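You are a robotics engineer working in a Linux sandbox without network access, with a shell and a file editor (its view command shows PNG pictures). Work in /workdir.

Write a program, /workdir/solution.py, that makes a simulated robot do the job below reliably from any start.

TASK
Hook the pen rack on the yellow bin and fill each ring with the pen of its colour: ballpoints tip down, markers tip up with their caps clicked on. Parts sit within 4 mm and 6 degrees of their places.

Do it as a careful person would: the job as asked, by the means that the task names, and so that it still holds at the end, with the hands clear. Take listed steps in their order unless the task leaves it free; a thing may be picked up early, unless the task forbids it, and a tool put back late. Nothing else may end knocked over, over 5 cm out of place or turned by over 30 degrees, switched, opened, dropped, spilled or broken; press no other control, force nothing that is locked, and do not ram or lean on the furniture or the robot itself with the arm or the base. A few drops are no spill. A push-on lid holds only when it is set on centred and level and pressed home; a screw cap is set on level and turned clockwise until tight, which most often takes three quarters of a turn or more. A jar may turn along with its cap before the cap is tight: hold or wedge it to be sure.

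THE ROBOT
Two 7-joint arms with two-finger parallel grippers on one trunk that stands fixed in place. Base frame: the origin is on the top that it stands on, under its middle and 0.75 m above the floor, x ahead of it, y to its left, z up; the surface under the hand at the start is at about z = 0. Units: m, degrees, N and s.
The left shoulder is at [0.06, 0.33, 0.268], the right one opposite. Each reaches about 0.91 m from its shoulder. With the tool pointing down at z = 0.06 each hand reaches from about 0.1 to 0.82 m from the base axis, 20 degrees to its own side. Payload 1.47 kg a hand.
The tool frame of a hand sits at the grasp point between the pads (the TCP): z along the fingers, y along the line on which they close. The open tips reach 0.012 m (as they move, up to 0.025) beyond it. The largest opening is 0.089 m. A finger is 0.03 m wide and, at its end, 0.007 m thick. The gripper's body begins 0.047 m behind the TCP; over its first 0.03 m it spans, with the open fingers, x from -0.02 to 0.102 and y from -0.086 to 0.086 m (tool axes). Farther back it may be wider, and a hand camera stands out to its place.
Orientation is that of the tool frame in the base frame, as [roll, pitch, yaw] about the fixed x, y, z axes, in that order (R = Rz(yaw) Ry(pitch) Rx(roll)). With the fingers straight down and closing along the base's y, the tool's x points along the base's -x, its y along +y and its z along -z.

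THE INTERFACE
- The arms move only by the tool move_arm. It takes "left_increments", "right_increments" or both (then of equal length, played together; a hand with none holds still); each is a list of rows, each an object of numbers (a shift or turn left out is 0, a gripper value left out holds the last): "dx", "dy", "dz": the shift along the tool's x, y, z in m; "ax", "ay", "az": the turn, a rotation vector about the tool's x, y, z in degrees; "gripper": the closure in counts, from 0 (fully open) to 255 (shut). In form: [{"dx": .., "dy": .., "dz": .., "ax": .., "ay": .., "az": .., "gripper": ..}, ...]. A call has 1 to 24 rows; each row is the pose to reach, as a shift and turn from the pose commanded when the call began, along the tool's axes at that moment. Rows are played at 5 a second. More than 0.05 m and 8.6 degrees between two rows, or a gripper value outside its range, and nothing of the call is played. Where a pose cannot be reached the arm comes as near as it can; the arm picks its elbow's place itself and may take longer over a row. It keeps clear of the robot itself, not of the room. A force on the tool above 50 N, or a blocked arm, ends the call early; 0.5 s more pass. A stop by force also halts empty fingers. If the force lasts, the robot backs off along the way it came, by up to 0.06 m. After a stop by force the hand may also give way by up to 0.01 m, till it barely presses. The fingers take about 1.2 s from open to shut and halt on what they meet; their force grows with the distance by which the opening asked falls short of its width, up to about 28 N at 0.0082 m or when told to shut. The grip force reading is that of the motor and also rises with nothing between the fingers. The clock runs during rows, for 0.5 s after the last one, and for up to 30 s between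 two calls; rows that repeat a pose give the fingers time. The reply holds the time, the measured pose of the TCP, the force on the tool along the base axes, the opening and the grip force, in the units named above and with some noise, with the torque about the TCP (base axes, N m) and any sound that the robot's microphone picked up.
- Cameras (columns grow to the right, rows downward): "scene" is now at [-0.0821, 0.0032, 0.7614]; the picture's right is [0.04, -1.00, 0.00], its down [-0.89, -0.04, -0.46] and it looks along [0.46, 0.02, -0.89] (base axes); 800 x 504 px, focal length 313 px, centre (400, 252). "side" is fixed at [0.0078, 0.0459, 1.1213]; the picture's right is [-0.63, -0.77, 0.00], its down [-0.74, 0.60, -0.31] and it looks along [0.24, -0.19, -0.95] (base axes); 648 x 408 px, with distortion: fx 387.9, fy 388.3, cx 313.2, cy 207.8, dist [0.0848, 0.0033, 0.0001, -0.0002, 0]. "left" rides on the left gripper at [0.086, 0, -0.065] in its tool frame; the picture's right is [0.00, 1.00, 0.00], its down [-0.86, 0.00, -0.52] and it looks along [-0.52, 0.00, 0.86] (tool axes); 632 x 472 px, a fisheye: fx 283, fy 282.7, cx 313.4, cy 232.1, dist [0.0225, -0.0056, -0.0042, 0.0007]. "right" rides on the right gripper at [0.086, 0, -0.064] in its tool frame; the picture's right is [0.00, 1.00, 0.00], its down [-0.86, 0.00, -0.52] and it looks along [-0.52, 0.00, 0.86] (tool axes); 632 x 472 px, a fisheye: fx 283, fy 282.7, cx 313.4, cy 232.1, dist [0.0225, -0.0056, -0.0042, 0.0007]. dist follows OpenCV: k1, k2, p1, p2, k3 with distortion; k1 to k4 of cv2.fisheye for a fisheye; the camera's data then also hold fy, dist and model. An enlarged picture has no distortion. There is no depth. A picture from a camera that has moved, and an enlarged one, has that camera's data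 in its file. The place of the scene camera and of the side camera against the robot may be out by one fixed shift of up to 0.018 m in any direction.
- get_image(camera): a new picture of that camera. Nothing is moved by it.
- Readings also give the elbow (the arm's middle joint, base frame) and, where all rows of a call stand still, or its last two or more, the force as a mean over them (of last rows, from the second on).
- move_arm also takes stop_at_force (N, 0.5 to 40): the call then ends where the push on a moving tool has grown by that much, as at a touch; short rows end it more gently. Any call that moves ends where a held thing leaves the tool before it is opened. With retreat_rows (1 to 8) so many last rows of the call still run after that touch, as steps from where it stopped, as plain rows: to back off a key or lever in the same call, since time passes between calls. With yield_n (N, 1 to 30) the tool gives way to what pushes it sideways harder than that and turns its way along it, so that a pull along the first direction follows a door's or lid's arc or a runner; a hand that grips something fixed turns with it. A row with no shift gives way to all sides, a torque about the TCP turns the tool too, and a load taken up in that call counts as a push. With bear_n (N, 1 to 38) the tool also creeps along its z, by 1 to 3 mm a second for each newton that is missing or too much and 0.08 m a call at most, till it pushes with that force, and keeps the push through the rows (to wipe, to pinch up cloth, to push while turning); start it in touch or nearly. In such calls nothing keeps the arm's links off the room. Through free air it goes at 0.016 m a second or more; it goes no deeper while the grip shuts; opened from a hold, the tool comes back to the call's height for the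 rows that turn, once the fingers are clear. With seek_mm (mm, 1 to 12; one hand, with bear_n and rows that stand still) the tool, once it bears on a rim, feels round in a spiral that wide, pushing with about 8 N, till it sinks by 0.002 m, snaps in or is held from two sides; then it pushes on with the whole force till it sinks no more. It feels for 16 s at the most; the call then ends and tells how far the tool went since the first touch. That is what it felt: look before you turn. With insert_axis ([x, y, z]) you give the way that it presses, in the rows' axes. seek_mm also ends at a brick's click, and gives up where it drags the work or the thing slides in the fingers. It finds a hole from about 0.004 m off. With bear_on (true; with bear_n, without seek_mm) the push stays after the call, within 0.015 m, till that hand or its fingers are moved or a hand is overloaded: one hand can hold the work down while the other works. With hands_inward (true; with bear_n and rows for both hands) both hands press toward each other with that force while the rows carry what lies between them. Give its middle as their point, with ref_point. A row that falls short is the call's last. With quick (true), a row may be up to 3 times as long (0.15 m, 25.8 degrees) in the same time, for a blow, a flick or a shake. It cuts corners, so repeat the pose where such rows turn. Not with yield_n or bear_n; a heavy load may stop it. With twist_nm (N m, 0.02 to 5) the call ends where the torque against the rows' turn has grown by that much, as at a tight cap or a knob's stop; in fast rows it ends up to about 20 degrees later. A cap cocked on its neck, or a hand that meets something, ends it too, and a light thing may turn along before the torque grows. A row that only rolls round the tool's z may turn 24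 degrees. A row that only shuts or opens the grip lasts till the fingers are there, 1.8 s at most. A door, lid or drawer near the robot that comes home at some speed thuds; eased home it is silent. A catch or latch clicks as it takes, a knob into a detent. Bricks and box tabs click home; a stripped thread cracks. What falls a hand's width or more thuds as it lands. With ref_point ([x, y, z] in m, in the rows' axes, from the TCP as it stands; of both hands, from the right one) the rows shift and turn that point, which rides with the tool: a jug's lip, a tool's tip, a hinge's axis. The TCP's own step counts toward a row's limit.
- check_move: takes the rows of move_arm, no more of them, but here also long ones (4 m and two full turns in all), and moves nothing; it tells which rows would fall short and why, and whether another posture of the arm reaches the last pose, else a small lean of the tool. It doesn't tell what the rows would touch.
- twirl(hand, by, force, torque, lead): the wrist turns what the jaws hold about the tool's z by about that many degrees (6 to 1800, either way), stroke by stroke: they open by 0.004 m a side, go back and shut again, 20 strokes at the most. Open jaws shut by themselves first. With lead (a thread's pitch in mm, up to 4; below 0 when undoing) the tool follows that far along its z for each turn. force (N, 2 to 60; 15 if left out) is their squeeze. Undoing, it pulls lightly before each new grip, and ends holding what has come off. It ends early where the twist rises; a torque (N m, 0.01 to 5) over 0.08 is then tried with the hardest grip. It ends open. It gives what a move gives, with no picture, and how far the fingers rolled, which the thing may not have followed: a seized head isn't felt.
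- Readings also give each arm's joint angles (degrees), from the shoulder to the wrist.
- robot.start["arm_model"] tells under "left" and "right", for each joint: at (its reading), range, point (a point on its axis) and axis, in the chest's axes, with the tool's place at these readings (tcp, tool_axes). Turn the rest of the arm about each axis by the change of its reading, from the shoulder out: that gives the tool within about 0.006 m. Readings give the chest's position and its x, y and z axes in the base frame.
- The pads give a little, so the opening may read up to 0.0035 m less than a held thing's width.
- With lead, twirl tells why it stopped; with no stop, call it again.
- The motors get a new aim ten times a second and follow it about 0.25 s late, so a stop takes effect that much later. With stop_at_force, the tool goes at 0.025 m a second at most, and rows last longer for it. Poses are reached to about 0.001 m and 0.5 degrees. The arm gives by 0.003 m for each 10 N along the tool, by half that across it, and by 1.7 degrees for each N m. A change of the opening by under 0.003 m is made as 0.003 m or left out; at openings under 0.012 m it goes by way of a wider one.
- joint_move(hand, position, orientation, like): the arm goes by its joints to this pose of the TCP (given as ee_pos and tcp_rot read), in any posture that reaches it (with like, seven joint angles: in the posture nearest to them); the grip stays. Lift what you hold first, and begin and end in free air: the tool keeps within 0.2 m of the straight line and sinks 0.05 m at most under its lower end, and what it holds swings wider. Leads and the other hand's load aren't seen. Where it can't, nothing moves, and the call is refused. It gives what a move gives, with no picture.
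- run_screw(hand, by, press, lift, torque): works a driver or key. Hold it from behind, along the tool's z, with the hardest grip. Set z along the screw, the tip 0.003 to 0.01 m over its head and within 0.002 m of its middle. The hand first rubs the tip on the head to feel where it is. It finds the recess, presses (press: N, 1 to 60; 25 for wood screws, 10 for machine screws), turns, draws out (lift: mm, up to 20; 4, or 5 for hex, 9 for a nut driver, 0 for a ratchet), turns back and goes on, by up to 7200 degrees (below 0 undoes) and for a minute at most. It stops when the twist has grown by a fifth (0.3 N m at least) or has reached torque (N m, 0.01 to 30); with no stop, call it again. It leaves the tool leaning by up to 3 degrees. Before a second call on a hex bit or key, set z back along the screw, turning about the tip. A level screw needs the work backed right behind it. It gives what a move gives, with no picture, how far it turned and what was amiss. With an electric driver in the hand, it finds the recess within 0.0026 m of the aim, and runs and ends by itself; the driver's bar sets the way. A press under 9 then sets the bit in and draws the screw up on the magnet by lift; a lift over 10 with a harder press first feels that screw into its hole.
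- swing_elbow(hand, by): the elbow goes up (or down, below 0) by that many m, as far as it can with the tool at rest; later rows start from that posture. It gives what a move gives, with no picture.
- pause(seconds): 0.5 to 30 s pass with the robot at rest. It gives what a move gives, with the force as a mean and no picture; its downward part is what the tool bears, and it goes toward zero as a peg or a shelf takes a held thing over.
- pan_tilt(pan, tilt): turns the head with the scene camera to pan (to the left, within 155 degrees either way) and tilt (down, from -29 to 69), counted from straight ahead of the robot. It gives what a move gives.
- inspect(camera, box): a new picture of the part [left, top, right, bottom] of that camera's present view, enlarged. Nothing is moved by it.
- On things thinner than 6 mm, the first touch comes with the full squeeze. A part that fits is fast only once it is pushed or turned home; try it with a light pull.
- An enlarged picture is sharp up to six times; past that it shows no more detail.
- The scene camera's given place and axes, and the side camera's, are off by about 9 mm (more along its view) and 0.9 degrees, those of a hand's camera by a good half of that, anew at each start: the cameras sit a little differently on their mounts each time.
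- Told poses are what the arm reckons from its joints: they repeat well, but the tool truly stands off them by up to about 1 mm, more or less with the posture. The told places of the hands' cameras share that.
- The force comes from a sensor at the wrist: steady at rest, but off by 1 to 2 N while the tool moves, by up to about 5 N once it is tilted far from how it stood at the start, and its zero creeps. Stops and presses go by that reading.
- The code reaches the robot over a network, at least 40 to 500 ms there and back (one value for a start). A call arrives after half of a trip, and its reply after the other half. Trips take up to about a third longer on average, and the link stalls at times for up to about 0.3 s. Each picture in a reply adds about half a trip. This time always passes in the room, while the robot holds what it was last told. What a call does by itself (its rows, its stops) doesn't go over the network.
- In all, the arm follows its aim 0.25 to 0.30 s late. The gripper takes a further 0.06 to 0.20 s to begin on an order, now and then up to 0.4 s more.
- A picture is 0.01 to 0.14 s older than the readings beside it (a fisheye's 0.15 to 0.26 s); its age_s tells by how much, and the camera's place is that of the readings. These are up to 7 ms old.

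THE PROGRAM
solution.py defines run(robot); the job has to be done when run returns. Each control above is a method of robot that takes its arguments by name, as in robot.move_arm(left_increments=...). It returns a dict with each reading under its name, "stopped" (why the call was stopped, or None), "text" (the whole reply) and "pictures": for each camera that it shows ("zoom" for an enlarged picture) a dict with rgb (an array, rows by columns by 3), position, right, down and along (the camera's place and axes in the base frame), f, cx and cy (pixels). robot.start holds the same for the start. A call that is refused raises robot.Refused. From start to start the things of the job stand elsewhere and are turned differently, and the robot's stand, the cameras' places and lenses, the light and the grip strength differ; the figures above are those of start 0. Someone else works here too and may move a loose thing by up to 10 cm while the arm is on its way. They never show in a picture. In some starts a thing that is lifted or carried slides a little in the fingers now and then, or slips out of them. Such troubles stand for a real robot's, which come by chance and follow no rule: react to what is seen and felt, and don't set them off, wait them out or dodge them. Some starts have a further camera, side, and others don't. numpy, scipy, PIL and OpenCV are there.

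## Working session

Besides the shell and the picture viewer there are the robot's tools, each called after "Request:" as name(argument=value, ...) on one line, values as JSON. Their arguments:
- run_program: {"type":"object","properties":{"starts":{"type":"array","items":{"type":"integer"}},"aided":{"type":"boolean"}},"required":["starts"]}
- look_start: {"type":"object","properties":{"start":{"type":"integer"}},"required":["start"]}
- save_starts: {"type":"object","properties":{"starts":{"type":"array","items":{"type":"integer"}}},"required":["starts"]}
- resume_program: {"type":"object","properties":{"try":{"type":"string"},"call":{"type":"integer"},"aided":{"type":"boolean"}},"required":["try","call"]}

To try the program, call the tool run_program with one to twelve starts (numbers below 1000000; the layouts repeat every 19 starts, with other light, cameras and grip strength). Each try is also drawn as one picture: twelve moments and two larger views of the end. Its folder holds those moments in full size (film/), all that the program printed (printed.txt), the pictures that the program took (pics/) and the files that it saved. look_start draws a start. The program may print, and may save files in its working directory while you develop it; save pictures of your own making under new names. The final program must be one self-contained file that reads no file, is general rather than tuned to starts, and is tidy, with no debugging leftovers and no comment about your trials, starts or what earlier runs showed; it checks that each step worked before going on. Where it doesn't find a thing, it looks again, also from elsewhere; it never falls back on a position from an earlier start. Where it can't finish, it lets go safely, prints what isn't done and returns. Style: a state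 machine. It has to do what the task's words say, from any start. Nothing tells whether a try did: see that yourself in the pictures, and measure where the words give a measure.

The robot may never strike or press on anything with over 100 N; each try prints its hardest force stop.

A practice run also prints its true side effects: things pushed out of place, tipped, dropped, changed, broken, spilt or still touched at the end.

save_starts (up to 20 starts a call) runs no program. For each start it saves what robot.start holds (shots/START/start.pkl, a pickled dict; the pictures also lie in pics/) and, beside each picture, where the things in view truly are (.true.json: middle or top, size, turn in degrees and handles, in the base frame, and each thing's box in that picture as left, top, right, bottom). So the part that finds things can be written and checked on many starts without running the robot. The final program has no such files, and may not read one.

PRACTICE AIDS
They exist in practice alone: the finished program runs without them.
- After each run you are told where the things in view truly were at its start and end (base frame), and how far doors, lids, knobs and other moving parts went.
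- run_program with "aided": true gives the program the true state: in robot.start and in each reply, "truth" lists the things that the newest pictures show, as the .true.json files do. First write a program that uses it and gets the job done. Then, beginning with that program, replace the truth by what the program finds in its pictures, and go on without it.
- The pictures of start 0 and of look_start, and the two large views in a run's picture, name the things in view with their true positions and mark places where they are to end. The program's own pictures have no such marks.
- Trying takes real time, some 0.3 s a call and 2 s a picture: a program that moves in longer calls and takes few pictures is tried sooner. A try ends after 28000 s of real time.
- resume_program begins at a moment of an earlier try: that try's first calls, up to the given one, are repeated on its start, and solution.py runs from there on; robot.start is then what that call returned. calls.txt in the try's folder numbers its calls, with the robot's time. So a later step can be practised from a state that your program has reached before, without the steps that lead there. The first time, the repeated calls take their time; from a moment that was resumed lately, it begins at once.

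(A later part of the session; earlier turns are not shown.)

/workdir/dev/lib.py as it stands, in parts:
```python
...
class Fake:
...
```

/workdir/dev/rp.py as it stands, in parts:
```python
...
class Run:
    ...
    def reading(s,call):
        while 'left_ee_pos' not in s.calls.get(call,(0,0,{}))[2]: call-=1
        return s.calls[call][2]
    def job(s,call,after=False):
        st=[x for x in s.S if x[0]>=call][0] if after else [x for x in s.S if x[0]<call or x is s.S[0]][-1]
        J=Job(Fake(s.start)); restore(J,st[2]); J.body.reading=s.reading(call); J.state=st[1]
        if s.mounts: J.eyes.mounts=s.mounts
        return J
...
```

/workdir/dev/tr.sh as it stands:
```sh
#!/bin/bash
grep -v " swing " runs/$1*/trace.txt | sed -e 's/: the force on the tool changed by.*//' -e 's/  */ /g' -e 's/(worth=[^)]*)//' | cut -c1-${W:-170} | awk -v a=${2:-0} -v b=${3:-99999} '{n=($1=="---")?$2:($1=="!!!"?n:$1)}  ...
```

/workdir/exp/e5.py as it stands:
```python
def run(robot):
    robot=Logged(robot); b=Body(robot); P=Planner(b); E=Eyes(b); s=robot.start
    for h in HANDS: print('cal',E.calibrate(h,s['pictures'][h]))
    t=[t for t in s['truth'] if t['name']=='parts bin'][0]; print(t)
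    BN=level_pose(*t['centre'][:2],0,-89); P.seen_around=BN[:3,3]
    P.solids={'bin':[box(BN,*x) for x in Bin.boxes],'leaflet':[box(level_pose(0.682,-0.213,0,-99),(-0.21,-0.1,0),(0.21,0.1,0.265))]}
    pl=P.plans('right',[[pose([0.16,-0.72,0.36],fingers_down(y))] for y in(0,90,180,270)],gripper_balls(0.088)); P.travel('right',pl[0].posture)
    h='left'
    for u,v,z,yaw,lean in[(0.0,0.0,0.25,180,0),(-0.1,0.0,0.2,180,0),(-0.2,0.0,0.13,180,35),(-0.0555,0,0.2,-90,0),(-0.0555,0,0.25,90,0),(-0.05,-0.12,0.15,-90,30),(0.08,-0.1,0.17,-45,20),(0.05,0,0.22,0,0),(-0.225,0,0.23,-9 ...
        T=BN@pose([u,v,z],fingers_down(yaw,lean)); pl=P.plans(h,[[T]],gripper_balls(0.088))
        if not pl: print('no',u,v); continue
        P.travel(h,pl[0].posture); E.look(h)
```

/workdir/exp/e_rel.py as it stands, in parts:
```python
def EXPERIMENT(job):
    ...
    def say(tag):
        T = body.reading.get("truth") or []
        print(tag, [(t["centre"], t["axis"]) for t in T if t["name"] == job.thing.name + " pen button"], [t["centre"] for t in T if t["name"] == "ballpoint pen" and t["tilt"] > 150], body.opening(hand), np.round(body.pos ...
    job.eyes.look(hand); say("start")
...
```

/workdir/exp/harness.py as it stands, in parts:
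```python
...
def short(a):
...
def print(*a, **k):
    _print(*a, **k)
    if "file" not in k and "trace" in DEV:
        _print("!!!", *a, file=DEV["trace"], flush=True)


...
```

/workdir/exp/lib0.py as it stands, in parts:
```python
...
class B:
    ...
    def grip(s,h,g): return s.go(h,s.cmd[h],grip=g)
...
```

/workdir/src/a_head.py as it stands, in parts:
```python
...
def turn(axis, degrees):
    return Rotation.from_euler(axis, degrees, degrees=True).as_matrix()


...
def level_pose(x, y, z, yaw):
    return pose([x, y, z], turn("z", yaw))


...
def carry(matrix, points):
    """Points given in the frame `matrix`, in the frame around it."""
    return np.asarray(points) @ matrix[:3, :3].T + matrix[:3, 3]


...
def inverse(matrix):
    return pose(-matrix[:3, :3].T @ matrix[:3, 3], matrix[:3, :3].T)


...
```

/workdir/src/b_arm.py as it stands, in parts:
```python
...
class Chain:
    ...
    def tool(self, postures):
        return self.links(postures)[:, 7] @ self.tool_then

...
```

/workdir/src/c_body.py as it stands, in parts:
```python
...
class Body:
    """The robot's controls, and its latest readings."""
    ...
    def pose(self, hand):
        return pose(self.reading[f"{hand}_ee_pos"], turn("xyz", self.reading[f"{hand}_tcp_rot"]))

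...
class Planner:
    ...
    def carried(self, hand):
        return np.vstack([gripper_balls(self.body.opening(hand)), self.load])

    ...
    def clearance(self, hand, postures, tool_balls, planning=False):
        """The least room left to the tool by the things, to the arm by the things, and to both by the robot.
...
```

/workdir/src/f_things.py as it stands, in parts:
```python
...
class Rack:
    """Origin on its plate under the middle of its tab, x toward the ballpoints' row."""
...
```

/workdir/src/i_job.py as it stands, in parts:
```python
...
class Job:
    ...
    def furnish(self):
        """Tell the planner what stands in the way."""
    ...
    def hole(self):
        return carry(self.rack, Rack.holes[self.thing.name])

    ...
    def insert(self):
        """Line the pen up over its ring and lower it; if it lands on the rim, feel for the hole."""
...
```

View /workdir/runs/030_start9/film.png

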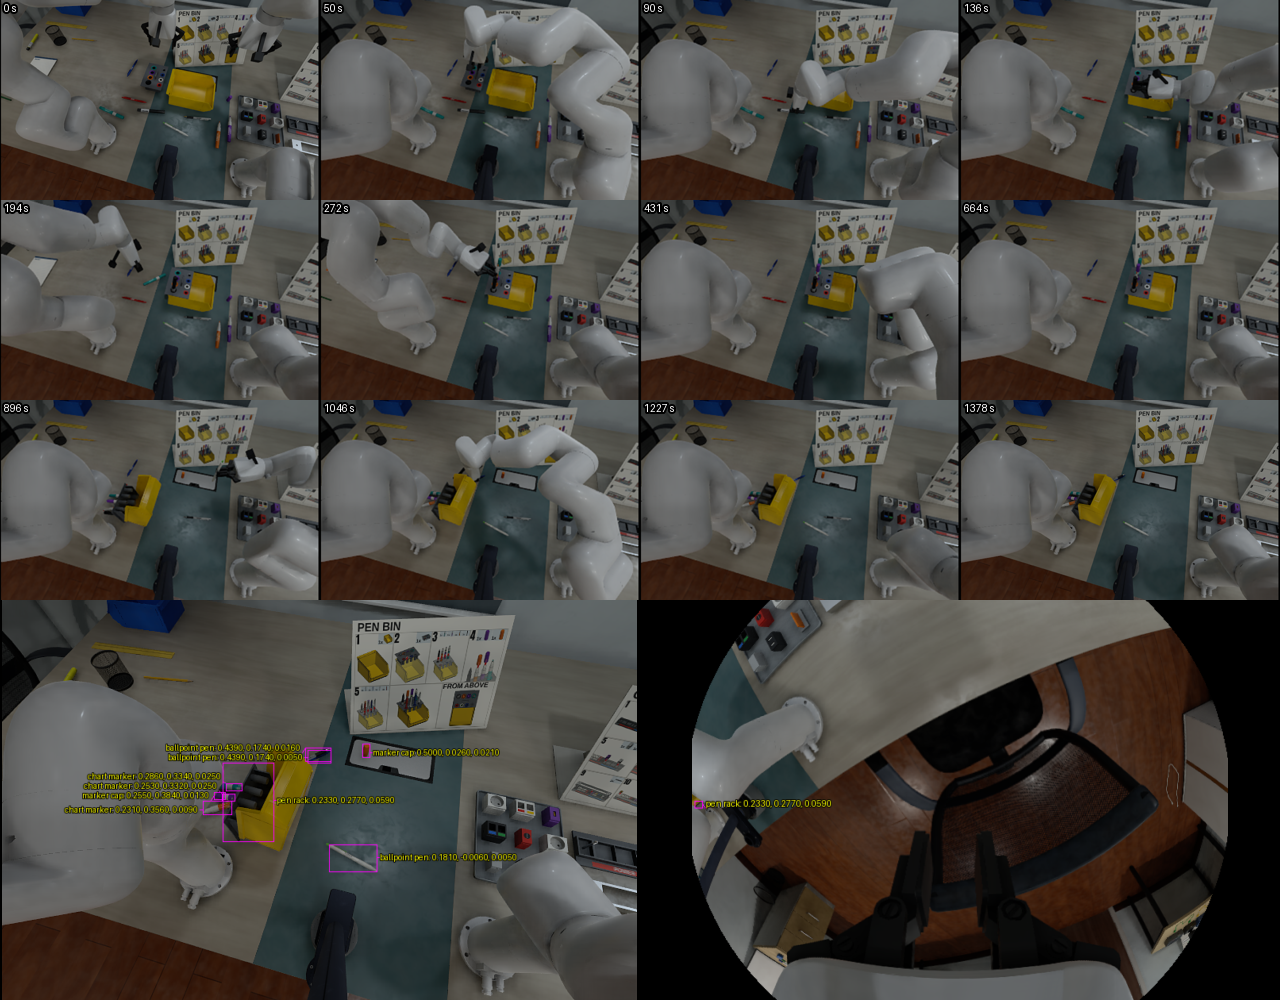

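```bash
cd /workdir; timeout 100 python3 -W ignore - <<'E'
import sys; sys.path.insert(0,'dev')
from rp import *
R=Run('030_start9'); last=None
for c,(n,a,r) in R.calls.items():
    for t in r.get('truth') or []:
        if t['name']=='parts bin':
            k=(t['centre'],t['yaw'],t['tilt'])
            if last is None or np.linalg.norm(np.subtract(k[0],last[0]))>0.004: print(c,n,k); last=k
E
awk '{n=($1=="---")?$2:($1=="!!!"?n:$1)} n>=327&&n<=385' runs/030_start9/trace.txt | sed 's/  */ /g' | cut -c1-170 | grep -v "find\|choose"
```

```text
0 start ([0.381, -0.036, 0.055], -89.0, 0)
307 joint_move ([0.285, 0.104, 0.112], -54.0, 78)
381 joint_move ([0.23, 0.186, 0.134], 111.0, 106)
387 move_arm ([0.229, 0.173, 0.112], -89.0, 77)
391 move_arm ([0.228, 0.178, 0.113], -90.0, 79)
428 move_arm ([0.228, 0.199, 0.111], -94.0, 78)
 327 rest <[ 313.1 -570.8 5.2] rv[ -0. -0. -90.5] yaw-90.5> 0.4429 <[ 312.9 -706.6 5.2] rv[ 0. 0. 90.3] yaw90.3> 0.5286
 327 match 0.8684
--- 327 t=764 real=2186 approach red right
 327 sighting <[ 312.9 -706.6 5.2] rv[ 0. 0. 90.3] yaw90.3> 1.0000 (np.float64(1.5074978613805783), 'right', 16)
 328 swing right [ 1. -0. -1. -0. -0. 1. 1.] 766.7000
 329 swing right [-2. 2. 1. 0. 1. -2. -1.] 768.3000
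--- 329 t=768 real=2191 examine red right
 333 rest <[ 313.3 -571.3 5.2] rv[ -0. -0. -90.6] yaw-90.6> 0.4524 <[ 312.7 -715.6 5.2] rv[ 0. 0. 90.2] yaw90.2> 0.4667
 333 match 0.8530
 333 look at [ 0.7 -0.2 0. ]
 334 swing right [-0. -0. 0. 0. -0. -0. -0.] 774.7000
 335 swing right [ 1. -0. -1. 0. 1. -0. -0.] 777.3000
--- 337 t=778 real=2206 approach red right
 337 sighting <[ 318.2 -576.4 5.2] rv[ -0. -0. -92.] yaw-92.0> 0.8649 (np.float64(13.375810013704992), 'right', 'relay')
 338 swing right [ 3. 0. -3. 0. -0. -0. 0.] 782.9000
 339 swing right [ 2. 2. -2. 0. -3. -1. 2.] 785.0000
--- 339 t=785 real=2213 examine red right
 343 rest <[ 313.1 -569. 5.2] rv[ -0. -0. -90.4] yaw-90.4> 0.4667 <[ 312.8 -715.2 5.2] rv[ 0. 0. 90.2] yaw90.2> 0.4238
 343 match 0.9095
 343 look at [ 0.85 -0.9 0. ]
 343 look at [ 0.4 -0.9 0. ]
 344 swing right [ 4. 0. -4. -0. -0. 0. 0.] 790.7000
 345 swing right [ 1. 0. -1. -1. 1. 0. -0.] 792.4000
 347 look at [ 0.7 -0.05 0. ]
 347 look at [ 0.6 -0.7 0. ]
--- 347 t=794 real=2228 approach red right
 347 sighting <[ 309.8 -573.7 5.2] rv[ 0. 0. -88.] yaw-88.0> 0.9423 (np.float64(13.283719000151534), 'right', 'relay')
 348 swing right [ 0. 0. -0. -0. -0. -0. 0.] 798.3000
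 349 swing right [-1. -0. 1. 0. 1. -0. -1.] 800.7000
--- 349 t=801 real=2235 examine red right
 353 rest <[ 313.2 -569.2 5.2] rv[ -0. -0. -90.4] yaw-90.4> 0.4905 <[ 312.9 -715.4 5.2] rv[ 0. 0. 90.2] yaw90.2> 0.4524
 353 match 0.9206
 353 grip (kind=relay opening=0.0235 cost=0.3900) <[28. 0. 20.2] rv[180. 0. 0.] yaw0.0>
--- 353 t=804 real=2242 grasp red right
 355 stopped stopped in row 11 (right hand): the force on the tool changed by as much as was asked; the commanded pose now lies on the row's line, as far along as the too
!!! red: the right hand stopped 12 mm and 0 degrees short
--- 355 t=808 real=2245 recover red right
--- 357 t=812 real=2249 approach red right
 357 sighting <[ 313.2 -569.2 5.2] rv[ -0. -0. -90.4] yaw-90.4> 1.0000 (np.float64(17.906550654551676), 'right', 'relay')
 358 swing right [ 2. 0. -2. -0. -1. 0. 1.] 814.0000
 359 swing right [ 1. 0. -1. -0. -0. 0. 0.] 815.3000
--- 359 t=815 real=2253 examine red right
 363 rest <[ 312.9 -569. 5.2] rv[ -0. -0. -90.4] yaw-90.4> 0.4952 <[ 312.7 -723.2 5.2] rv[ 0. 0. 90.3] yaw90.3> 0.4476
 363 match 0.9003
--- 363 t=818 real=2260 approach red right
 363 sighting <[ 316.2 -573.6 5.2] rv[ -0. -0. -92.] yaw-92.0> 0.9342 (np.float64(18.035397809603165), 'right', 'relay')
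 364 swing right [ 0. 0. -0. -0. -0. 0. 0.] 821.8000
 365 swing right [ 1. 0. -1. -0. -0. 0. 0.] 823.7000
--- 365 t=824 real=2266 examine red right
 369 rest <[ 312.9 -569. 5.2] rv[ -0. -0. -90.4] yaw-90.4> 0.4857 <[ 312.9 -715.1 5.2] rv[ 0. 0. 90.3] yaw90.3> 0.4429
 369 match 0.9105
--- 369 t=827 real=2272 approach red right
 369 sighting <[ 314.2 -573.6 5.2] rv[ -0. -0. -92.] yaw-92.0> 0.9443 (np.float64(18.040878905417422), 'right', 'relay')
 370 swing right [ 2. 3. -2. 0. -3. -2. 2.] 830.4000
--- 370 t=830 real=2276 examine red right
 374 rest <[ 312.9 -569. 5.2] rv[ -0. -0. -90.4] yaw-90.4> 0.4905 <[ 312.9 -715.7 5.2] rv[ 0. 0. 90.3] yaw90.3> 0.4381
 374 match 0.9039
 374 grip (kind=relay opening=0.0235 cost=0.8400) <[24.5 0. 22.3] rv[179.4 0. 14.1] yaw0.0>
--- 374 t=834 real=2283 grasp red right
 376 stopped stopped in row 11 (right hand): the force on the tool changed by as much as was asked; the commanded pose now lies on the row's line, as far along as the too
!!! red: the right hand stopped 12 mm and 0 degrees short
--- 376 t=838 real=2287 recover red right
--- 378 t=842 real=2290 approach red right
 378 sighting <[ 312.9 -569. 5.2] rv[ -0. -0. -90.4] yaw-90.4> 1.0000 (np.float64(14.013078743863899), 'right', 'pinch')
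--- 378 t=842 real=2292 put_off red right
--- 378 t=842 real=2292 approach white right
 378 sighting <[160.3 -63.3 5.2] rv[ 0. 0. 76.] yaw76.0> 0.9012 (np.float64(1.2620241104442014), 'right', 9)
 379 swing right [ 2. 3. -1. 0. -3. -1. 2.] 849.4000
 380 swing right [ 10. 0. -10. 0. -0. -0. 0.] 851.0000
 381 swing right [ 7. 1. -7. 0. -1. 0. 1.] 853.3000
--- 381 t=853 real=2307 examine white right
 385 rest <[159.6 -68.8 5.2] rv[ 0. 0. 74.7] yaw74.7> 0.8756 <[196.6 67.3 5.2] rv[ -0. -0. -105.2] yaw-105.2> 0.6766
 385 match 0.9989
 385 grip (kind=9 opening=0.0235 cost=0.1898) <[70.5 0. 22.3] rv[179.4 0. -14.1] yaw0.0>
--- 385 t=857 real=2318 grasp white right
```

```bash
cd /workdir; awk '{n=($1=="---")?$2:($1=="!!!"?n:$1)} n>=296&&n<=308' runs/030_start9/trace.txt | sed 's/  */ /g' | cut -c1-170 | grep -v "find\|choose\|sighting\|approach" ; timeout 100 python3 -W ignore - <<'E'
import sys; sys.path.insert(0,'dev')
from rp import *
R=Run('030_start9')
for c in range(296,309):
    n,a,r=R.calls[c]
    print(c,n,{k:(np.round(v,3).tolist() if k!='hand' else v) for k,v in a.items() if k in('hand','position','orientation','like')}, r.get('refused','')[:100], r.get('right_joint angles'), r.get('right_ee_pos'), [t['centre'] for t in r.get('truth') or [] if t['name']=='parts bin'], r.get('heard'))
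print(R.calls[307][2]['text'][:600])
E
```

```text
 296 rest <[-224.4 -231.5 8.7] rv[ 0. 0. 16.7] yaw16.7> 0.2167 <[-185. -218.7 8.7] rv[ -0. -0. -156.9] yaw-156.9> 0.3000
 296 match 0.6891
 297 swing right [-1. 0. 0. -0. 1. -0. -1.] 565.0000
 298 swing right [-1. -0. 1. 0. 0. -0. -1.] 567.2000
 299 swing right [ 1. -0. -0. 0. -0. 0. 1.] 570.1000
!!! orange cap: the left arm found no way
--- 299 t=570 real=1264 recover orange cap left
!!! orange cap: the left arm found no way
--- 300 t=602 real=1494 recover orange cap left
!!! orange cap: the left arm found no way
--- 301 t=633 real=1717 recover orange cap left
!!! orange cap: the left arm found no way
--- 302 t=664 real=1918 recover orange cap left
!!! orange cap: the left arm found no way
--- 303 t=695 real=2114 recover orange cap left
--- 304 t=726 real=2129 give_up orange cap left
 305 swing left [ 1. -0. -0. 0. -0. 0. 0.] 728.0000
 306 swing right [-0. 0. 0. -0. -0. 0. 0.] 730.0000
 307 swing right [ 0. -0. -1. 0. 1. -0. -1.] 732.4000
--- 307 t=732 real=2139 examine red right
296 inspect {}  None None [] None
297 joint_move {'hand': 'right', 'position': [0.164, -0.152, 0.143], 'orientation': [160.526, -13.581, 24.199], 'like': [67.699, -46.821, 15.342, 169.388, -12.146, 65.118, 61.638]}  [67.1, -46.7, 15.7, 169.3, -11.6, 65.0, 61.1] [0.1637, -0.1524, 0.1432] [[0.381, -0.033, 0.055]] None
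298 joint_move {'hand': 'right', 'position': [0.338, -0.421, 0.311], 'orientation': [172.076, 0.809, 1.9], 'like': [7.394, -39.697, -13.724, 136.689, -16.823, 82.614, -2.961]}  [6.2, -39.8, -13.0, 136.8, -16.4, 82.3, -3.6] [0.3376, -0.4217, 0.3113] [] None
299 joint_move {'hand': 'right', 'position': [-0.107, -0.649, 0.42], 'orientation': [180.0, 0.0, -27.674], 'like': [-52.311, -32.693, -43.148, 104.078, -22.046, 100.227, -67.021]}  [-51.6, -33.1, -43.2, 104.2, -22.5, 100.3, -66.4] [-0.1059, -0.6491, 0.4196] [] None
300 move_arm {}  [-51.6, -33.1, -43.2, 104.2, -22.5, 100.3, -66.4] [-0.106, -0.6491, 0.4196] [] None
301 move_arm {}  [-51.6, -33.1, -43.2, 104.2, -22.5, 100.3, -66.4] [-0.106, -0.6491, 0.4196] [] None
302 move_arm {}  [-51.6, -33.1, -43.2, 104.2, -22.5, 100.3, -66.4] [-0.106, -0.6491, 0.4196] [] None
303 move_arm {}  [-51.6, -33.1, -43.2, 104.2, -22.5, 100.3, -66.4] [-0.106, -0.6491, 0.4196] [] None
304 move_arm {}  [-51.6, -33.1, -43.2, 104.2, -22.5, 100.3, -66.4] [-0.106, -0.6491, 0.4196] [] None
305 joint_move {'hand': 'left', 'position': [-0.195, 0.585, 0.42], 'orientation': [-180.0, 0.0, 45.0], 'like': [-80.936, -27.935, -37.606, 104.564, -16.775, 97.888, -72.541]}  [-51.6, -33.1, -43.2, 104.2, -22.5, 100.3, -66.4] [-0.106, -0.6491, 0.4196] [] None
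306 joint_move {'hand': 'right', 'position': [0.451, -0.62, 0.437], 'orientation': [152.522, 11.728, 18.891], 'like': [-18.98, -7.742, -4.375, 98.192, -28.684, 79.424, -42.31]}  [-19.1, -7.4, -4.3, 97.8, -28.7, 79.7, -42.2] [0.4523, -0.6205, 0.4373] [] None
307 joint_move {'hand': 'right', 'position': [0.282, 0.249, 0.155], 'orientation': [179.999, -0.002, 92.0], 'like': [32.616, 44.98, 53.128, 81.906, -36.653, 71.316, -2.66]}  [33.1, 44.5, 52.2, 82.0, -35.6, 70.9, -3.2] [0.281, 0.249, 0.1555] [[0.285, 0.104, 0.112]] None
308 pause {}  [33.0, 44.4, 52.2, 82.1, -35.6, 70.8, -3.3] [0.2821, 0.2485, 0.1555] [[0.284, 0.105, 0.112]] None
time: 732.4
left_ee_pos: [-0.1949, 0.5845, 0.4198]
left_tcp_rot: [-179.9, 0.0, 44.9]
left_contact_force: [0.2, -0.5, 0.1]
left_moment: [0.04, 0.04, 0.02]
left_gripper_width: 0.0319
left_grip_force: 0.0
left_joint angles: [-80.2, -28.3, -38.0, 104.6, -17.2, 97.9, -72.3]
left_elbow: [0.0111, 0.2349, 0.5459]
right_ee_pos: [0.281, 0.249, 0.1555]
right_tcp_rot: [-179.8, 0.0, 92.1]
right_contact_force: [0.0, 0.4, -0.2]
right_moment: [-0.06, -0.01, 0.02]
right_gripper_width: 0.0316
right_grip_force: 0.0
right_joint angles: [33.1, 44.5, 52.2, 82.0, -35.6, 70.9, -3.2]
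right_elbow: [0.2292, -0.171, 0.45
```

```bash
cd /workdir; timeout 100 python3 -W ignore - <<'E'
import sys; sys.path.insert(0,'dev')
from rp import *
R=Run('030_start9'); J=R.job(307); J.body.reading=R.reading(306); print(J.state, J.thing.name, list(J.placed), len(J.planner.solids))
J.rest=J.sighting.pose; J.furnish()
a=np.radians(R.calls[306][2]['right_joint angles']); b=np.radians(R.calls[307][2]['right_joint angles'])
Q=np.linspace(a,b,16); T=J.body.chains['right'].tool(Q); c=J.planner.clearance('right',Q,J.planner.carried('right'))
for i in range(16): print(np.round(T[i,:3,3],3),np.round([x[i] for x in c],3))
print(R.calls[307][2]['text'][600:1200])
E
ls runs/030_start9 runs/030_start9/film; sed -n 300,312p runs/030_start9/calls.txt | cut -c1-200
```

```text
approach red ['rack', 'black', 'teal', 'orange', 'purple', 'purple cap'] 18
[ 0.452 -0.621  0.437] [0.13  0.399 0.193]
[ 0.499 -0.573  0.42 ] [0.08  0.4   0.193]
[ 0.54  -0.518  0.4  ] [0.047 0.4   0.189]
[ 0.573 -0.459  0.379] [0.026 0.399 0.186]
[ 0.597 -0.394  0.356] [0.058 0.397 0.183]
[ 0.612 -0.327  0.333] [0.1   0.353 0.181]
[ 0.617 -0.257  0.309] [0.062 0.309 0.179]
[ 0.613 -0.188  0.286] [0.028 0.268 0.177]
[ 0.599 -0.119  0.263] [0.029 0.227 0.176]
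[ 0.575 -0.052  0.241] [0.029 0.183 0.175]
[0.543 0.012 0.221] [0.032 0.149 0.174]
[0.502 0.072 0.203] [0.021 0.132 0.175]
[0.455 0.126 0.187] [0.05  0.134 0.175]
[0.401 0.174 0.174] [0.078 0.149 0.14 ]
[0.343 0.215 0.163] [0.077 0.165 0.093]
[0.281 0.249 0.155] [0.071 0.173 0.039]
39]
chest position: [-0.0, 0.0001, 0.268]
chest axes: [[1.0, 0.0001, 0.0], [-0.0001, 1.0, 0.0], [0.0, 0.0, 1.0]]
head pan, tilt: [15.4, 62.4]
runs/030_start9:
calls.txt
film
film.png
log.pkl
pics
printed.txt
solution.py
states.pkl
trace.txt

runs/030_start9/film:
00_0s.png
01_50s.png
02_90s.png
03_136s.png
04_194s.png
05_272s.png
06_431s.png
07_664s.png
08_896s.png
09_1046s.png
10_1227s.png
11_1378s.png
300 695.2 s move_arm
301 726.2 s move_arm
302 728.0 s joint_move
303 730.0 s joint_move
304 732.4 s joint_move
305 733.5 s pause
306 733.6 s get_image
307 735.7 s pause
308 735.8 s inspect
309 740.0 s joint_move
310 742.7 s joint_move
311 743.8 s pause
312 743.8 s get_image
```

```bash
cd /workdir; cat > dev/swings.py <<'E'
import sys; sys.path.insert(0,'dev')
from rp import *
rows=[]
for name in sys.argv[1:]:
    R=Run(name); B=Body(Fake(R.start)); prev=None; pn=None
    for c,(n,a,r) in R.calls.items():
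        if n=='joint_move' and prev is not None:
            h=a['hand']; q0=np.radians(prev[h+'_joint angles']); q1=np.radians(r.get(h+'_joint angles',a['like']))
            P=B.chains[h].tool(np.linspace(q0,q1,30))[:,:3,3]; d=P[-1]-P[0]; s=np.clip((P-P[0])@d/(d@d+1e-9),0,1)
            dev=np.linalg.norm(P-P[0]-s[:,None]*d,axis=1).max(); sink=min(P[0,2],P[-1,2])-P[:,2].min()
            rows.append((name,c,pn,np.degrees(np.abs(q1-q0)).max(),np.degrees(np.abs(q1-q0)[:4]).max(),np.linalg.norm(np.diff(P,axis=0),axis=1).sum(),dev,sink,r['time']-prev['time'] if 'time' in r else -1))
        if 'left_ee_pos' in r: prev=r
        pn=n
for r in sorted(rows,key=lambda r:-r[6]):
    if r[2]=='joint_move' or r[6]>0.17 or r[-1]<0: print(r[0],r[1],r[2],*[f'{x:.2f}' for x in r[3:]])
E
timeout 300 python3 -W ignore dev/swings.py 030_start9 030_start4 027_start7 027_start8 > /tmp/s.txt; head -42 /tmp/s.txt; echo; grep -c . /tmp/s.txt; grep -e "-1.00" /tmp/s.txt
```

```text
027_start7 93 joint_move 63.30 63.30 1.04 0.26 0.00 3.00
030_start9 307 joint_move 56.50 56.50 1.09 0.24 0.00 2.40
030_start4 152 get_image 83.70 53.90 0.97 0.19 0.00 5.90
030_start4 153 joint_move 70.40 70.40 0.83 0.18 0.00 3.10
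027_start7 129 joint_move 76.10 57.60 0.91 0.18 0.00 3.10
027_start8 99 joint_move 67.90 34.00 0.75 0.17 0.00 2.30
027_start7 128 joint_move 76.70 53.90 0.78 0.16 0.00 3.20
030_start9 313 joint_move 54.60 54.60 0.79 0.16 0.00 2.70
030_start9 458 joint_move 68.20 68.20 0.85 0.15 0.00 2.90
027_start7 350 joint_move 66.20 66.20 0.78 0.14 0.00 2.20
027_start7 337 joint_move 41.30 41.30 0.77 0.14 0.00 2.70
027_start8 358 joint_move 59.61 59.61 0.68 0.14 0.00 -1.00
030_start9 712 joint_move 73.00 73.00 0.71 0.13 0.00 2.40
027_start7 336 joint_move 60.60 60.60 0.68 0.13 0.00 4.00
030_start9 457 joint_move 56.40 56.40 0.70 0.13 0.00 2.90
030_start9 434 joint_move 45.50 45.50 0.64 0.13 0.00 1.70
027_start7 429 joint_move 53.00 53.00 0.62 0.12 0.00 1.80
027_start7 51 joint_move 65.70 36.00 0.61 0.12 0.00 2.80
027_start7 351 joint_move 65.10 65.10 0.65 0.12 0.00 2.80
027_start7 50 joint_move 56.40 35.20 0.69 0.12 0.00 2.00
030_start4 454 joint_move 105.70 79.30 0.46 0.12 0.00 3.40
030_start9 299 joint_move 62.80 57.80 0.58 0.12 0.00 2.90
027_start7 352 joint_move 93.10 41.00 0.60 0.12 0.00 2.90
030_start9 455 joint_move 50.30 43.00 0.65 0.11 0.00 1.80
030_start9 232 joint_move 63.60 63.60 0.59 0.11 0.00 2.90
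027_start7 48 joint_move 65.70 65.70 0.59 0.11 0.00 2.90
027_start8 6 joint_move 97.90 71.60 0.58 0.11 0.00 2.70
027_start7 69 joint_move 83.77 27.53 0.39 0.11 0.00 -1.00
030_start4 77 joint_move 49.20 47.70 0.68 0.10 0.00 2.00
027_start8 393 joint_move 72.60 43.50 0.54 0.10 0.00 2.20
027_start7 127 joint_move 62.60 62.60 0.59 0.10 0.00 2.70
030_start9 436 joint_move 52.00 44.50 0.61 0.10 0.00 1.80
030_start9 306 joint_move 38.90 38.90 0.61 0.10 0.00 2.00
027_start7 62 move_arm 81.14 28.17 0.49 0.10 0.00 -1.00
030_start9 649 joint_move 44.00 31.80 0.52 0.10 0.00 1.80
030_start9 437 joint_move 57.40 44.40 0.56 0.10 0.00 1.90
027_start8 362 joint_move 59.00 59.00 0.56 0.09 0.00 1.90
030_start9 106 joint_move 99.89 43.77 0.37 0.09 0.00 -1.00
030_start9 234 joint_move 70.80 70.80 0.37 0.09 0.05 2.90
030_start9 84 joint_move 53.80 32.20 0.56 0.09 0.00 2.70
027_start7 2 joint_move 57.70 57.70 0.54 0.09 0.00 2.10
030_start4 179 joint_move 57.10 57.10 0.48 0.09 0.02 2.10

271
027_start8 358 joint_move 59.61 59.61 0.68 0.14 0.00 -1.00
027_start7 69 joint_move 83.77 27.53 0.39 0.11 0.00 -1.00
027_start7 62 move_arm 81.14 28.17 0.49 0.10 0.00 -1.00
030_start9 106 joint_move 99.89 43.77 0.37 0.09 0.00 -1.00
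030_start9 99 move_arm 97.50 44.73 0.39 0.08 0.00 -1.00
027_start8 72 joint_move 63.66 37.47 0.22 0.07 0.00 -1.00
027_start8 409 joint_move 62.15 4.83 0.22 0.06 0.00 -1.00
027_start8 405 joint_move 62.53 6.82 0.30 0.05 0.00 -1.00
027_start8 111 joint_move 63.94 36.00 0.23 0.05 0.00 -1.00
027_start7 364 move_arm 186.93 35.04 0.13 0.04 0.01 -1.00
030_start4 220 joint_move 52.02 45.02 0.17 0.04 0.00 -1.00
030_start9 673 joint_move 64.92 18.34 0.21 0.04 0.00 -1.00
027_start8 68 move_arm 63.63 37.59 0.37 0.03 0.00 -1.00
027_start7 65 joint_move 27.54 12.47 0.15 0.02 0.00 -1.00
030_start9 102 joint_move 34.10 14.33 0.12 0.01 0.00 -1.00
```

```bash
cd /workdir; cat > dev/ev.py <<'E'
"""ev.py RUN...: events from truth: things that moved while not held, slides of held things, final tilts"""
import sys; sys.path.insert(0,'dev')
from rp import *
for name in sys.argv[1:]:
    R=Run(name); last=None; print('==',R.name)
    for c,(n,a,r) in R.calls.items():
        for t in r.get('truth') or []:
            if t['name']=='parts bin':
                k=(t['centre'],t['yaw'],t['tilt'])
                if last is None or np.linalg.norm(np.subtract(k[0],last[0]))>0.004: print('bin',c,n,k); last=k
    T={}
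    for c,(n,a,r) in R.calls.items():
        for t in r.get('truth') or []:
            if 'pen button' in t['name']: T[t['name']]=t['axis']
    print({k.split()[0]:round(math.degrees(math.asin(min(1,np.hypot(*v[:2])))),1) for k,v in T.items()})
E
timeout 100 python3 -W ignore dev/ev.py 030_start4; W=150 dev/tr.sh 030_start4 | grep "STATE\|^---\|!!!\|sighting\|depth\|check\|pressed\|hold" | grep -v " choose \| find \|let_go\| lift \| bring \| approach \|--- .* check \| grasp \|--- .* insert" | sed 's/(np.float64(\([0-9.]\{4\}\)[0-9]*)/(\1/' | cut -c1-110
```

```text
== 030_start4
bin 0 start ([0.381, -0.086, 0.055], -89.0, 0)
bin 78 joint_move ([0.407, -0.104, 0.055], -94.0, 0)
{'clear': 1.7, 'white': 5.9, 'red': 5.3, 'blue': 4.2}
--- 0 t=0 real=0 survey None
--- 5 t=10 real=13 sweep None
 18 sighting <[443.5 156.2 46. ] rv[ 0. 0. 116.] yaw116.0> 0.8996 (0.56, 'right', 90)
--- 19 t=44 real=66 examine rack right
--- 28 t=64 real=98 hook rack right
 30 hold <[ 0.7 -1.3 1.2] rv[ 0. -0.2 -0. ] yaw-0.1> 0.8758
 42 check <[-0.6 2.4 -1. ] rv[-0.1 0.2 -1.1] yaw-1.1> 0.8984
 42 sighting <[223.8 170. 8.8] rv[ 0. 0. -76.] yaw-76.0> 0.8728 (1.71, 'right', 0)
--- 43 t=88 real=139 examine black right
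 57 hold <[ 0. 0.1 -0. ] rv[-0. -0. 0.2] yaw0.2> 0.7456
 65 depth [-0.0006 0.0002 -0.0005]
 66 depth after seek [ 0.0019 -0.0023 0.0415]
 72 check <[-2. 0.1 -0.8] rv[0. 0.5 0. ] yaw0.0> 0.9333
 72 sighting <[203.8 373.4 8.8] rv[ -0. -0. -92.] yaw-92.0> 0.9543 (3.70, 'left', 12)
--- 79 t=156 real=247 examine teal left
--- 92 t=177 real=284 relocate teal left
 103 hold <[-0. 0.2 0. ] rv[-0. -0. -0.1] yaw-0.1> 0.7605
 111 depth [-0. 0. 0.0421]
 117 check <[ 0.8 0. -1.1] rv[ 0. -1.9 0.6] yaw0.6> 0.9524
 117 sighting <[ 201.5 -249.9 8.5] rv[0. 0. 4.] yaw4.0> 0.9721 (2.13, 'left', 0)
--- 119 t=223 real=373 examine orange left
 133 hold <[0. 0.1 0. ] rv[-0. -0. -0.3] yaw-0.3> 0.6284
 141 depth [-0.0006 0.0008 0.0431]
 147 check <[ 0. -0.7 -0.6] rv[ 0. -0.2 0.4] yaw0.4> 0.8426
 147 sighting <[ 187.6 -291.7 8.5] rv[0. 0. 4.] yaw4.0> 0.6793 (1.76, 'left', 12)
--- 149 t=277 real=460 examine purple left
 156 sighting <[ 468.7 -536.6 8.5] rv[ 0. 0. 164.] yaw164.0> 0.6498 (2.74, 'right', 22)
--- 160 t=303 real=492 examine purple right
 176 sighting <[ 415.3 -525.6 8.5] rv[ 0. 0. 164.] yaw164.0> 0.5278 (3.10, 'right', 22)
--- 179 t=340 real=543 examine purple right
 181 sighting <[ 556.3 -178.5 8.5] rv[ -0. -0. -156.] yaw-156.0> 0.5166 (16.8, 'right', 'relay')
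--- 183 t=348 real=555 examine purple right
 185 sighting <[ 413.1 -513.3 8.5] rv[ 0. 0. -32.] yaw-32.0> 0.5116 (13.8, 'right', 'relay')
--- 187 t=356 real=566 examine purple right
 196 sighting <[ 418.5 -526.1 8.5] rv[ 0. 0. 92.] yaw92.0> 0.4040 (1.61, 'right', 22)
--- 198 t=378 real=598 examine purple right
 200 sighting <[ 268.3 -277.3 8.5] rv[ -0. -0. -168.] yaw-168.0> 0.4012 (13.9, 'right', 'relay')
--- 203 t=389 real=612 examine purple right
 207 sighting <[ 189.6 -283.8 8.5] rv[0. 0. 0.] yaw0.0> 1.0402 (2.47, 'right', 22)
--- 208 t=396 real=626 examine purple right
 226 hold <[-0. 0.2 0. ] rv[-0. -0. -0.1] yaw-0.1> 0.8026
 234 depth [-0.0002 0.0004 0.0411]
 240 check <[-0.6 0.1 -0.4] rv[ 0. -0. 0.1] yaw0.1> 0.8224
 240 sighting <[ 482.5 -267.9 0. ] rv[ 25.1 -87.4 25.1] yaw32.0> 1.0484 (0.71, 'right', 0)
--- 241 t=447 real=704 examine orange cap right
--- 250 t=464 real=730 press orange cap right
 253 hold <[-0. 0.1 0. ] rv[ 0.2 -0. 0. ] yaw0.0> 0.6852
 256 hold <[ 0. -0.1 -0. ] rv[-0.1 -0. 0. ] yaw0.0> 0.7407
 259 pressed [ 0.0026 0.0027 -0.0002] [ 0.6 0. 13.2] None
 260 pressed [ 0.0032 0.0025 -0.0011] [-0.3 -0.8 16.7] snap
 267 check <[-1.3 -0.2 -0.1] rv[ 0. -0.1 -0.6] yaw-0.6> 0.9833
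 267 sighting <[ 520.7 -190. 0. ] rv[ 0. -90. 0.] yaw0.0> 1.0323 (0.53, 'right', 0)
--- 268 t=492 real=779 examine purple cap right
 272 sighting <[ 392.7 -516.6 0. ] rv[-12.6 -89.4 -12.6] yaw-16.0> 0.8666 (0.44, 'right', 0)
--- 273 t=499 real=792 examine purple cap right
 277 sighting <[ 525.3 -192. 0. ] rv[106.7 -34.7 106.7] yaw144.0> 1.0328 (0.55, 'right', 0)
--- 278 t=509 real=808 examine purple cap right
!!! purple cap: it is not in the fingers
--- 285 t=520 real=824 recover purple cap right
--- 287 t=525 real=828 relocate purple cap right
 292 sighting <[ 522.4 -187.4 0. ] rv[ 25.1 -87.4 25.1] yaw32.0> 1.0000 (2.19, 'right', 12)
--- 293 t=537 real=847 examine purple cap right
 297 sighting <[ 387.7 -530.6 0. ] rv[-96.2 -46.9 -96.2] yaw-128.0> 0.6497 (1.99, 'right', 12)
--- 298 t=547 real=864 examine purple cap right
 302 sighting <[ 430.4 -525.6 0. ] rv[-31.3 -86. -31.3] yaw-40.0> 0.8604 (2.02, 'right', -12)
--- 303 t=554 real=876 examine purple cap right
 307 sighting <[ 541.1 -195.5 0. ] rv[ 12.6 -89.4 12.6] yaw16.0> 1.0317 (2.36, 'right', 12)
--- 308 t=564 real=891 examine purple cap right
--- 320 t=587 real=926 press purple cap right
--- 323 t=590 real=933 relocate purple cap right
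--- 331 t=603 real=961 press purple cap right
 334 hold <[0. 0.3 0. ] rv[-0. 0. -0.1] yaw-0.1> 0.7949
 337 hold <[ 0. -0. -0.] rv[-0. 0. -0.1] yaw-0.1> 0.6190
 340 pressed [ 0.0024 0.0001 -0.0012] [-1.7 -2. 18.9] snap
 347 check <[-2.1 -0.2 -0.3] rv[-0. -0.5 -0.1] yaw-0.1> 1.0000
 347 sighting <[310.8 168.1 5.2] rv[ 0. 0. 96.] yaw96.0> 0.8374 (1.57, 'right', 0)
--- 349 t=630 real=1009 examine red right
 363 hold <[-0. 0.1 0. ] rv[ 0. -0. -0.] yaw-0.0> 0.7231
 371 depth [ 0.0003 -0.0005 0.0407]
 378 check <[ 2.7 0.3 -0.8] rv[-0. -1.2 -0.1] yaw-0.1> 0.7771
 378 sighting <[ 195.4 -137.5 5.2] rv[ 0. 0. 88.] yaw88.0> 0.9716 (0.99, 'right', 9)
--- 380 t=682 real=1083 examine white right
 394 hold <[-0. 0.1 -0. ] rv[-0. 0. -0.] yaw-0.0> 0.7604
 402 depth [0.0004 0.0007 0.0423]
 409 check <[2.4 0.6 1.3] rv[-0. 1.4 -1. ] yaw-1.0> 0.7635
 409 sighting <[518.8 307.9 5.2] rv[ 0. 0. 180.] yaw180.0> 0.8923 (2.70, 'right', 16)
--- 411 t=731 real=1157 examine blue right
 425 hold <[-0. 0.1 0. ] rv[-0. -0. -0.] yaw-0.0> 0.6583
 433 depth [ 0.0001 -0.0009 0.0158]
 434 depth after seek [-0.0003 -0.0005 0.0409]
 441 check <[4. 0.5 0.4] rv[ 0. 0.9 -1. ] yaw-1.0> 0.7987
 441 sighting <[244.4 -59.3 5.2] rv[ -0. -0. -92.] yaw-92.0> 0.9970 (3.20, 'right', 9)
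--- 442 t=803 real=1297 examine clear right
 456 hold <[0. 0.2 0. ] rv[ 0. -0. -0.1] yaw-0.1> 0.7411
 464 depth [ 0.0003 -0.0001 0.041 ]
 471 check <[ 2.9 0.4 -1.1] rv[ 0. -1.1 -0.8] yaw-0.8> 0.6733
--- 471 t=848 real=1369 finish right
--- 474 t=857 real=1378 report right
!!! The rack is on the bin and all pens are in it.
!!! sim 857 s, real 1378 s, calls 474
```

```bash
cd /workdir; timeout 100 python3 -W ignore - <<'E'
import sys; sys.path.insert(0,'dev')
from rp import *
R=Run('030_start4'); last={}
for c,(n,a,r) in R.calls.items():
    for t in r.get('truth') or []:
        if 'pen button' in t['name'] and abs(t['axis'][2])>0.95 and t['centre'][2]<0.212:
            if last.get(t['name'])!=t['axis']: print(c,n,r.get('time'),[s[1] for s in R.S if s[0]<c][-1],t['name'],t['centre'],t['axis']); last[t['name']]=t['axis']
E
```

```text
371 move_arm 666.6 insert red pen button [0.354, -0.102, 0.207] [0.0, 0.0, -1.0]
373 move_arm 669.1 let_go red pen button [0.353, -0.1, 0.207] [0.0, -0.02, -1.0]
402 move_arm 717.3 insert white pen button [0.388, -0.105, 0.207] [0.0, 0.0, -1.0]
402 move_arm 717.3 insert red pen button [0.358, -0.102, 0.207] [-0.04, 0.0, -1.0]
404 move_arm 719.7 let_go white pen button [0.389, -0.1, 0.207] [-0.01, -0.04, -1.0]
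433 move_arm 766.0 insert white pen button [0.393, -0.101, 0.207] [-0.04, -0.04, -1.0]
433 move_arm 766.0 insert red pen button [0.358, -0.102, 0.207] [-0.04, -0.01, -1.0]
434 move_arm 786.5 insert blue pen button [0.424, -0.106, 0.207] [0.0, -0.04, -1.0]
434 move_arm 786.5 insert white pen button [0.398, -0.102, 0.207] [-0.09, -0.05, -1.0]
434 move_arm 786.5 insert red pen button [0.363, -0.102, 0.207] [-0.09, -0.02, -1.0]
435 move_arm 787.5 let_go blue pen button [0.423, -0.106, 0.207] [-0.01, -0.04, -1.0]
436 move_arm 788.9 let_go blue pen button [0.426, -0.102, 0.207] [-0.02, -0.07, -1.0]
464 move_arm 840.5 insert clear pen button [0.457, -0.113, 0.207] [0.0, 0.0, -1.0]
466 move_arm 842.9 let_go clear pen button [0.457, -0.109, 0.207] [0.0, -0.03, -1.0]
```

```bash
cd /workdir; cat > dev/ins.py <<'E'
"""true hold of pens (dithered truth) against the believed one, and the true miss over the ring"""
import sys; sys.path.insert(0,'dev')
from rp import *
def true_rack(r):
    t=[t for t in r.get('truth') or [] if t['name']=='pen rack']
    return t and level_pose(*t[0]['centre'][:2],0.114,t[0]['yaw'])@pose([0.0095,0,0])
def inserts(R):
    for i,s in enumerate(R.S):
        if s[1]=='insert' and R.S[i+1][1]=='let_go':
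            c0=[x[0] for x in R.S[:i] if x[1]=='lift'][-1]
            yield c0,s[0],R.S[i+1][0]
def true_mid(R,J,calls):
    """the pen's middle in the tool's frame"""
    out=[]
    for c in calls:
        n,a,r=R.calls[c]
        if 'left_ee_pos' not in r or not r.get('truth'): continue
        T=pose(r[J.hand+'_ee_pos'],turn('xyz',r[J.hand+'_tcp_rot']))
        P=[carry(inverse(T),t['centre']) for t in r['truth'] if t['name'] in('ballpoint pen','chart marker','permanent marker')]
        P=[p for p in P if np.linalg.norm(p-carry(J.held,J.thing.middle))<0.02]
        if P: out.append(P[0])
    return np.array(out)
if __name__=='__main__':
  for name in sys.argv[1:]:
    R=Run(name)
    for c0,c1,c2 in inserts(R):
        J=R.job(c2,after=True)
        down=[c for c in range(c1,c2+1) if 'stop_at_force' in R.calls[c][1]][-1]
        M=true_mid(R,J,range(c1,down)); m=carry(inverse(J.held),M.mean(0))
        Tr=true_rack(R.calls[down-1][2]); T=R.reading(down-1); T=pose(T[J.hand+'_ee_pos'],turn('xyz',T[J.hand+'_tcp_rot']))@J.held
        e=T[:3,:3].T@(carry(Tr,Rack.holes[J.thing.name])-J.hole())
        print(R.name,down,J.thing.name.ljust(7),J.hand[0],'true mid in believed frame',np.round(m*1000,1),'true hole - believed',np.round(e[1:]*1000,1),'miss',np.round((m-e)[1:]*1000,1),'SEEK' if down<c2 else '')
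E
timeout 300 python3 -W ignore dev/ins.py 027_start7 027_start8 028_start3 030_start4 030_start9
```

```text
027_start7 83 black   l true mid in believed frame [67.4  0.4  0. ] true hole - believed [-0.2  1.1] miss [ 0.6 -1. ] SEEK
027_start7 119 teal    r true mid in believed frame [68.7  0.   0.1] true hole - believed [ 0.5 -0.8] miss [-0.4  0.9] 
027_start7 151 orange  l true mid in believed frame [66.7  0.3 -0.5] true hole - believed [-0.3  0.9] miss [ 0.6 -1.4] 
027_start7 181 purple  l true mid in believed frame [66.9  0.2 -0.5] true hole - believed [0.  1.3] miss [ 0.2 -1.8] 
027_start7 265 red     r true mid in believed frame [62.9 -1.6 -0.2] true hole - believed [0.2 0.6] miss [-1.9 -0.8] SEEK
027_start7 296 white   r true mid in believed frame [64.9 -1.5 -0.2] true hole - believed [0.  0.5] miss [-1.5 -0.7] 
027_start7 326 blue    r true mid in believed frame [64.2 -1.5 -0.4] true hole - believed [ 0.7 -0.5] miss [-2.1  0.1] SEEK
027_start8 86 black   l true mid in believed frame [65.5 -0.  -0.3] true hole - believed [-0.4  0.8] miss [ 0.3 -1.1] SEEK
027_start8 125 teal    l true mid in believed frame [68.4  0.3 -3. ] true hole - believed [1.2 1. ] miss [-0.9 -4. ] 
027_start8 157 orange  l true mid in believed frame [68.   0.1 -0.7] true hole - believed [0.5 1.1] miss [-0.4 -1.8] 
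027_start8 187 purple  l true mid in believed frame [69.4  0.7 -3.1] true hole - believed [0.4 1. ] miss [ 0.3 -4.1] SEEK
027_start8 270 red     l true mid in believed frame [62.6 -1.1 -0.1] true hole - believed [0.8 0.9] miss [-1.9 -1. ] SEEK
027_start8 373 blue    l true mid in believed frame [62.1 -1.3 -0.8] true hole - believed [0.9 0.3] miss [-2.3 -1.2] 
027_start8 424 clear   l true mid in believed frame [62.6 -1.5 -0.7] true hole - believed [1.2 0.8] miss [-2.6 -1.5] SEEK
028_start3 65 red     r true mid in believed frame [64.  -1.4 -0.1] true hole - believed [-0.6  0.3] miss [-0.8 -0.4] 
028_start3 95 blue    r true mid in believed frame [64.3 -1.4 -0. ] true hole - believed [-0.  -0.1] miss [-1.4  0. ] SEEK
028_start3 125 white   r true mid in believed frame [65.1 -1.4 -0.3] true hole - believed [-0.4 -0.1] miss [-1.  -0.1] 
030_start4 65 black   r true mid in believed frame [67.4 -0.  -0.4] true hole - believed [0.1 0.9] miss [-0.1 -1.3] SEEK
030_start4 111 teal    l true mid in believed frame [68.1  0.2  0.1] true hole - believed [1.3 1.1] miss [-1.1 -1.1] 
030_start4 141 orange  l true mid in believed frame [69.   0.4  1. ] true hole - believed [0.4 1.3] miss [ 0.  -0.3] 
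030_start4 234 purple  r true mid in believed frame [67.  -0.2 -0.1] true hole - believed [ 0.1 -0.2] miss [-0.4  0.1] 
030_start4 371 red     r true mid in believed frame [64.  -1.4  0.1] true hole - believed [0.  0.7] miss [-1.4 -0.5] 
030_start4 402 white   r true mid in believed frame [65.2 -1.3 -0. ] true hole - believed [-0.5  0.6] miss [-0.7 -0.6] 
030_start4 433 blue    r true mid in believed frame [63.  -1.4  0. ] true hole - believed [-0.3  0.1] miss [-1.1 -0.1] SEEK
030_start4 464 clear   r true mid in believed frame [64.1 -1.4 -0.1] true hole - believed [-0.7  0.4] miss [-0.7 -0.5] 
030_start9 75 black   r true mid in believed frame [67.8  0.  -0.4] true hole - believed [-0.  -0.2] miss [ 0.  -0.2] SEEK
030_start9 136 teal    l true mid in believed frame [68.1  0.  -0.1] true hole - believed [-0.1  1.3] miss [ 0.2 -1.4] 
030_start9 166 orange  l true mid in believed frame [70.2  0.1  0. ] true hole - believed [-0.1  1.5] miss [ 0.2 -1.5] 
030_start9 196 purple  l true mid in believed frame [70.2 -0.  -0.3] true hole - believed [-0.1  1.5] miss [ 0.  -1.8] 
```

```bash
cd /workdir; timeout 200 python3 -W ignore - <<'E'
import sys; sys.path.insert(0,'dev')
from ins import *
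R=Run('027_start8')
for c0,c1,c2 in inserts(R):
    J=R.job(c2,after=True)
    if J.thing.name in('teal','purple'):
        print(J.thing.name,short(J.grip.tool),J.grip.kind)
        for c in range(c0-4,c2+3):
            n,a,r=R.calls[c]; M=true_mid(R,J,[c])
            if len(M):
                T=pose(r[J.hand+'_ee_pos'],turn('xyz',r[J.hand+'_tcp_rot']))@J.held
                t=min([t for t in r['truth'] if t['name']=='chart marker'],key=lambda t:np.linalg.norm(t['centre']-carry(T,J.thing.middle)))
                print(c,n,np.round(carry(inverse(J.held),M[0])*1000,1),t['tilt'],round(math.degrees(math.acos(T[2,0])),1),r[J.hand+'_gripper_width'])
E
```

```text
teal <[81.   0.  16.8] rv[180.   0.   0.] yaw0.0> (0, 0)
105 move_arm [66.8  2.8 -7. ] 90 89.9 0.0307
106 move_arm [67.2  2.2  0.4] 90 89.9 0.0307
107 move_arm [67.1  3.3 -0.5] 90 90.0 0.0307
108 move_arm [66.9  1.1 -0.4] 90 90.0 0.0168
109 move_arm [66.8  1.1 -3. ] 90 89.9 0.0168
110 joint_move [67.4  0.  -2.2] 97 97.4 0.0168
112 joint_move [67.6  0.3 -2.1] 73 73.0 0.0168
113 joint_move [67.9 -0.5 -3.1] 53 53.3 0.0168
114 joint_move [68.9 -0.5 -2.8] 42 42.2 0.0168
115 joint_move [68.3  0.4 -2.6] 0 0.5 0.0168
116 pause [68.2  0.2 -2.8] 0 0.5 0.0168
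118 move_arm [68.3  0.4 -3.2] 0 0.2 0.0168
119 move_arm [68.6 -0.  -3.3] 0 0.2 0.0168
120 move_arm [68.3  0.7 -3.2] 0 0.1 0.0168
121 pause [68.4  0.8 -3.3] 0 0.2 0.0168
123 move_arm [68.6  0.1 -2.2] 0 0.2 0.0168
124 move_arm [68.4  0.1 -3.1] 0 0.2 0.0168
125 move_arm [68.6  0.2 -2.8] 0 0.2 0.0168
126 move_arm [68.6  0.2 -2.8] 0 0.2 0.0168
127 move_arm [68.6  0.7 -2. ] 0 0.2 0.0223
purple <[85.2  0.  19.7] rv[179.    0.  -18.8] yaw0.0> (0, 12)
171 move_arm [68.   1.3 -7.6] 90 90.0 0.0304
172 move_arm [70.   1.5  0.1] 90 90.0 0.0304
173 move_arm [69.4  0.5 -0.6] 90 90.0 0.0304
174 move_arm [69.5  0.5 -0.6] 90 90.0 0.0168
175 move_arm [69.3  0.6 -0. ] 90 90.0 0.0168
176 joint_move [69.   0.  -2.4] 57 60.9 0.0168
177 joint_move [69.9  0.9 -3.3] 3 1.4 0.0168
178 pause [68.9  0.8 -3.2] 3 1.4 0.0168
180 move_arm [69.4  0.6 -3.2] 4 0.1 0.0168
181 move_arm [69.8  0.4 -3.3] 4 0.1 0.0168
182 move_arm [69.5  0.3 -3.1] 4 0.2 0.0168
183 pause [69.5  0.6 -2.4] 4 0.2 0.0168
185 move_arm [69.2  0.8 -2.9] 4 0.1 0.0168
186 move_arm [69.1  0.9 -3.1] 4 0.2 0.0168
187 move_arm [69.3  1.1 -3.5] 4 0.2 0.0168
188 move_arm [69.2  0.4 -3.1] 4 0.3 0.0168
189 move_arm [69.2  0.5 -3.1] 4 0.2 0.0168
190 move_arm [60.9  2.5 -5.5] 0 0.3 0.0228
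```

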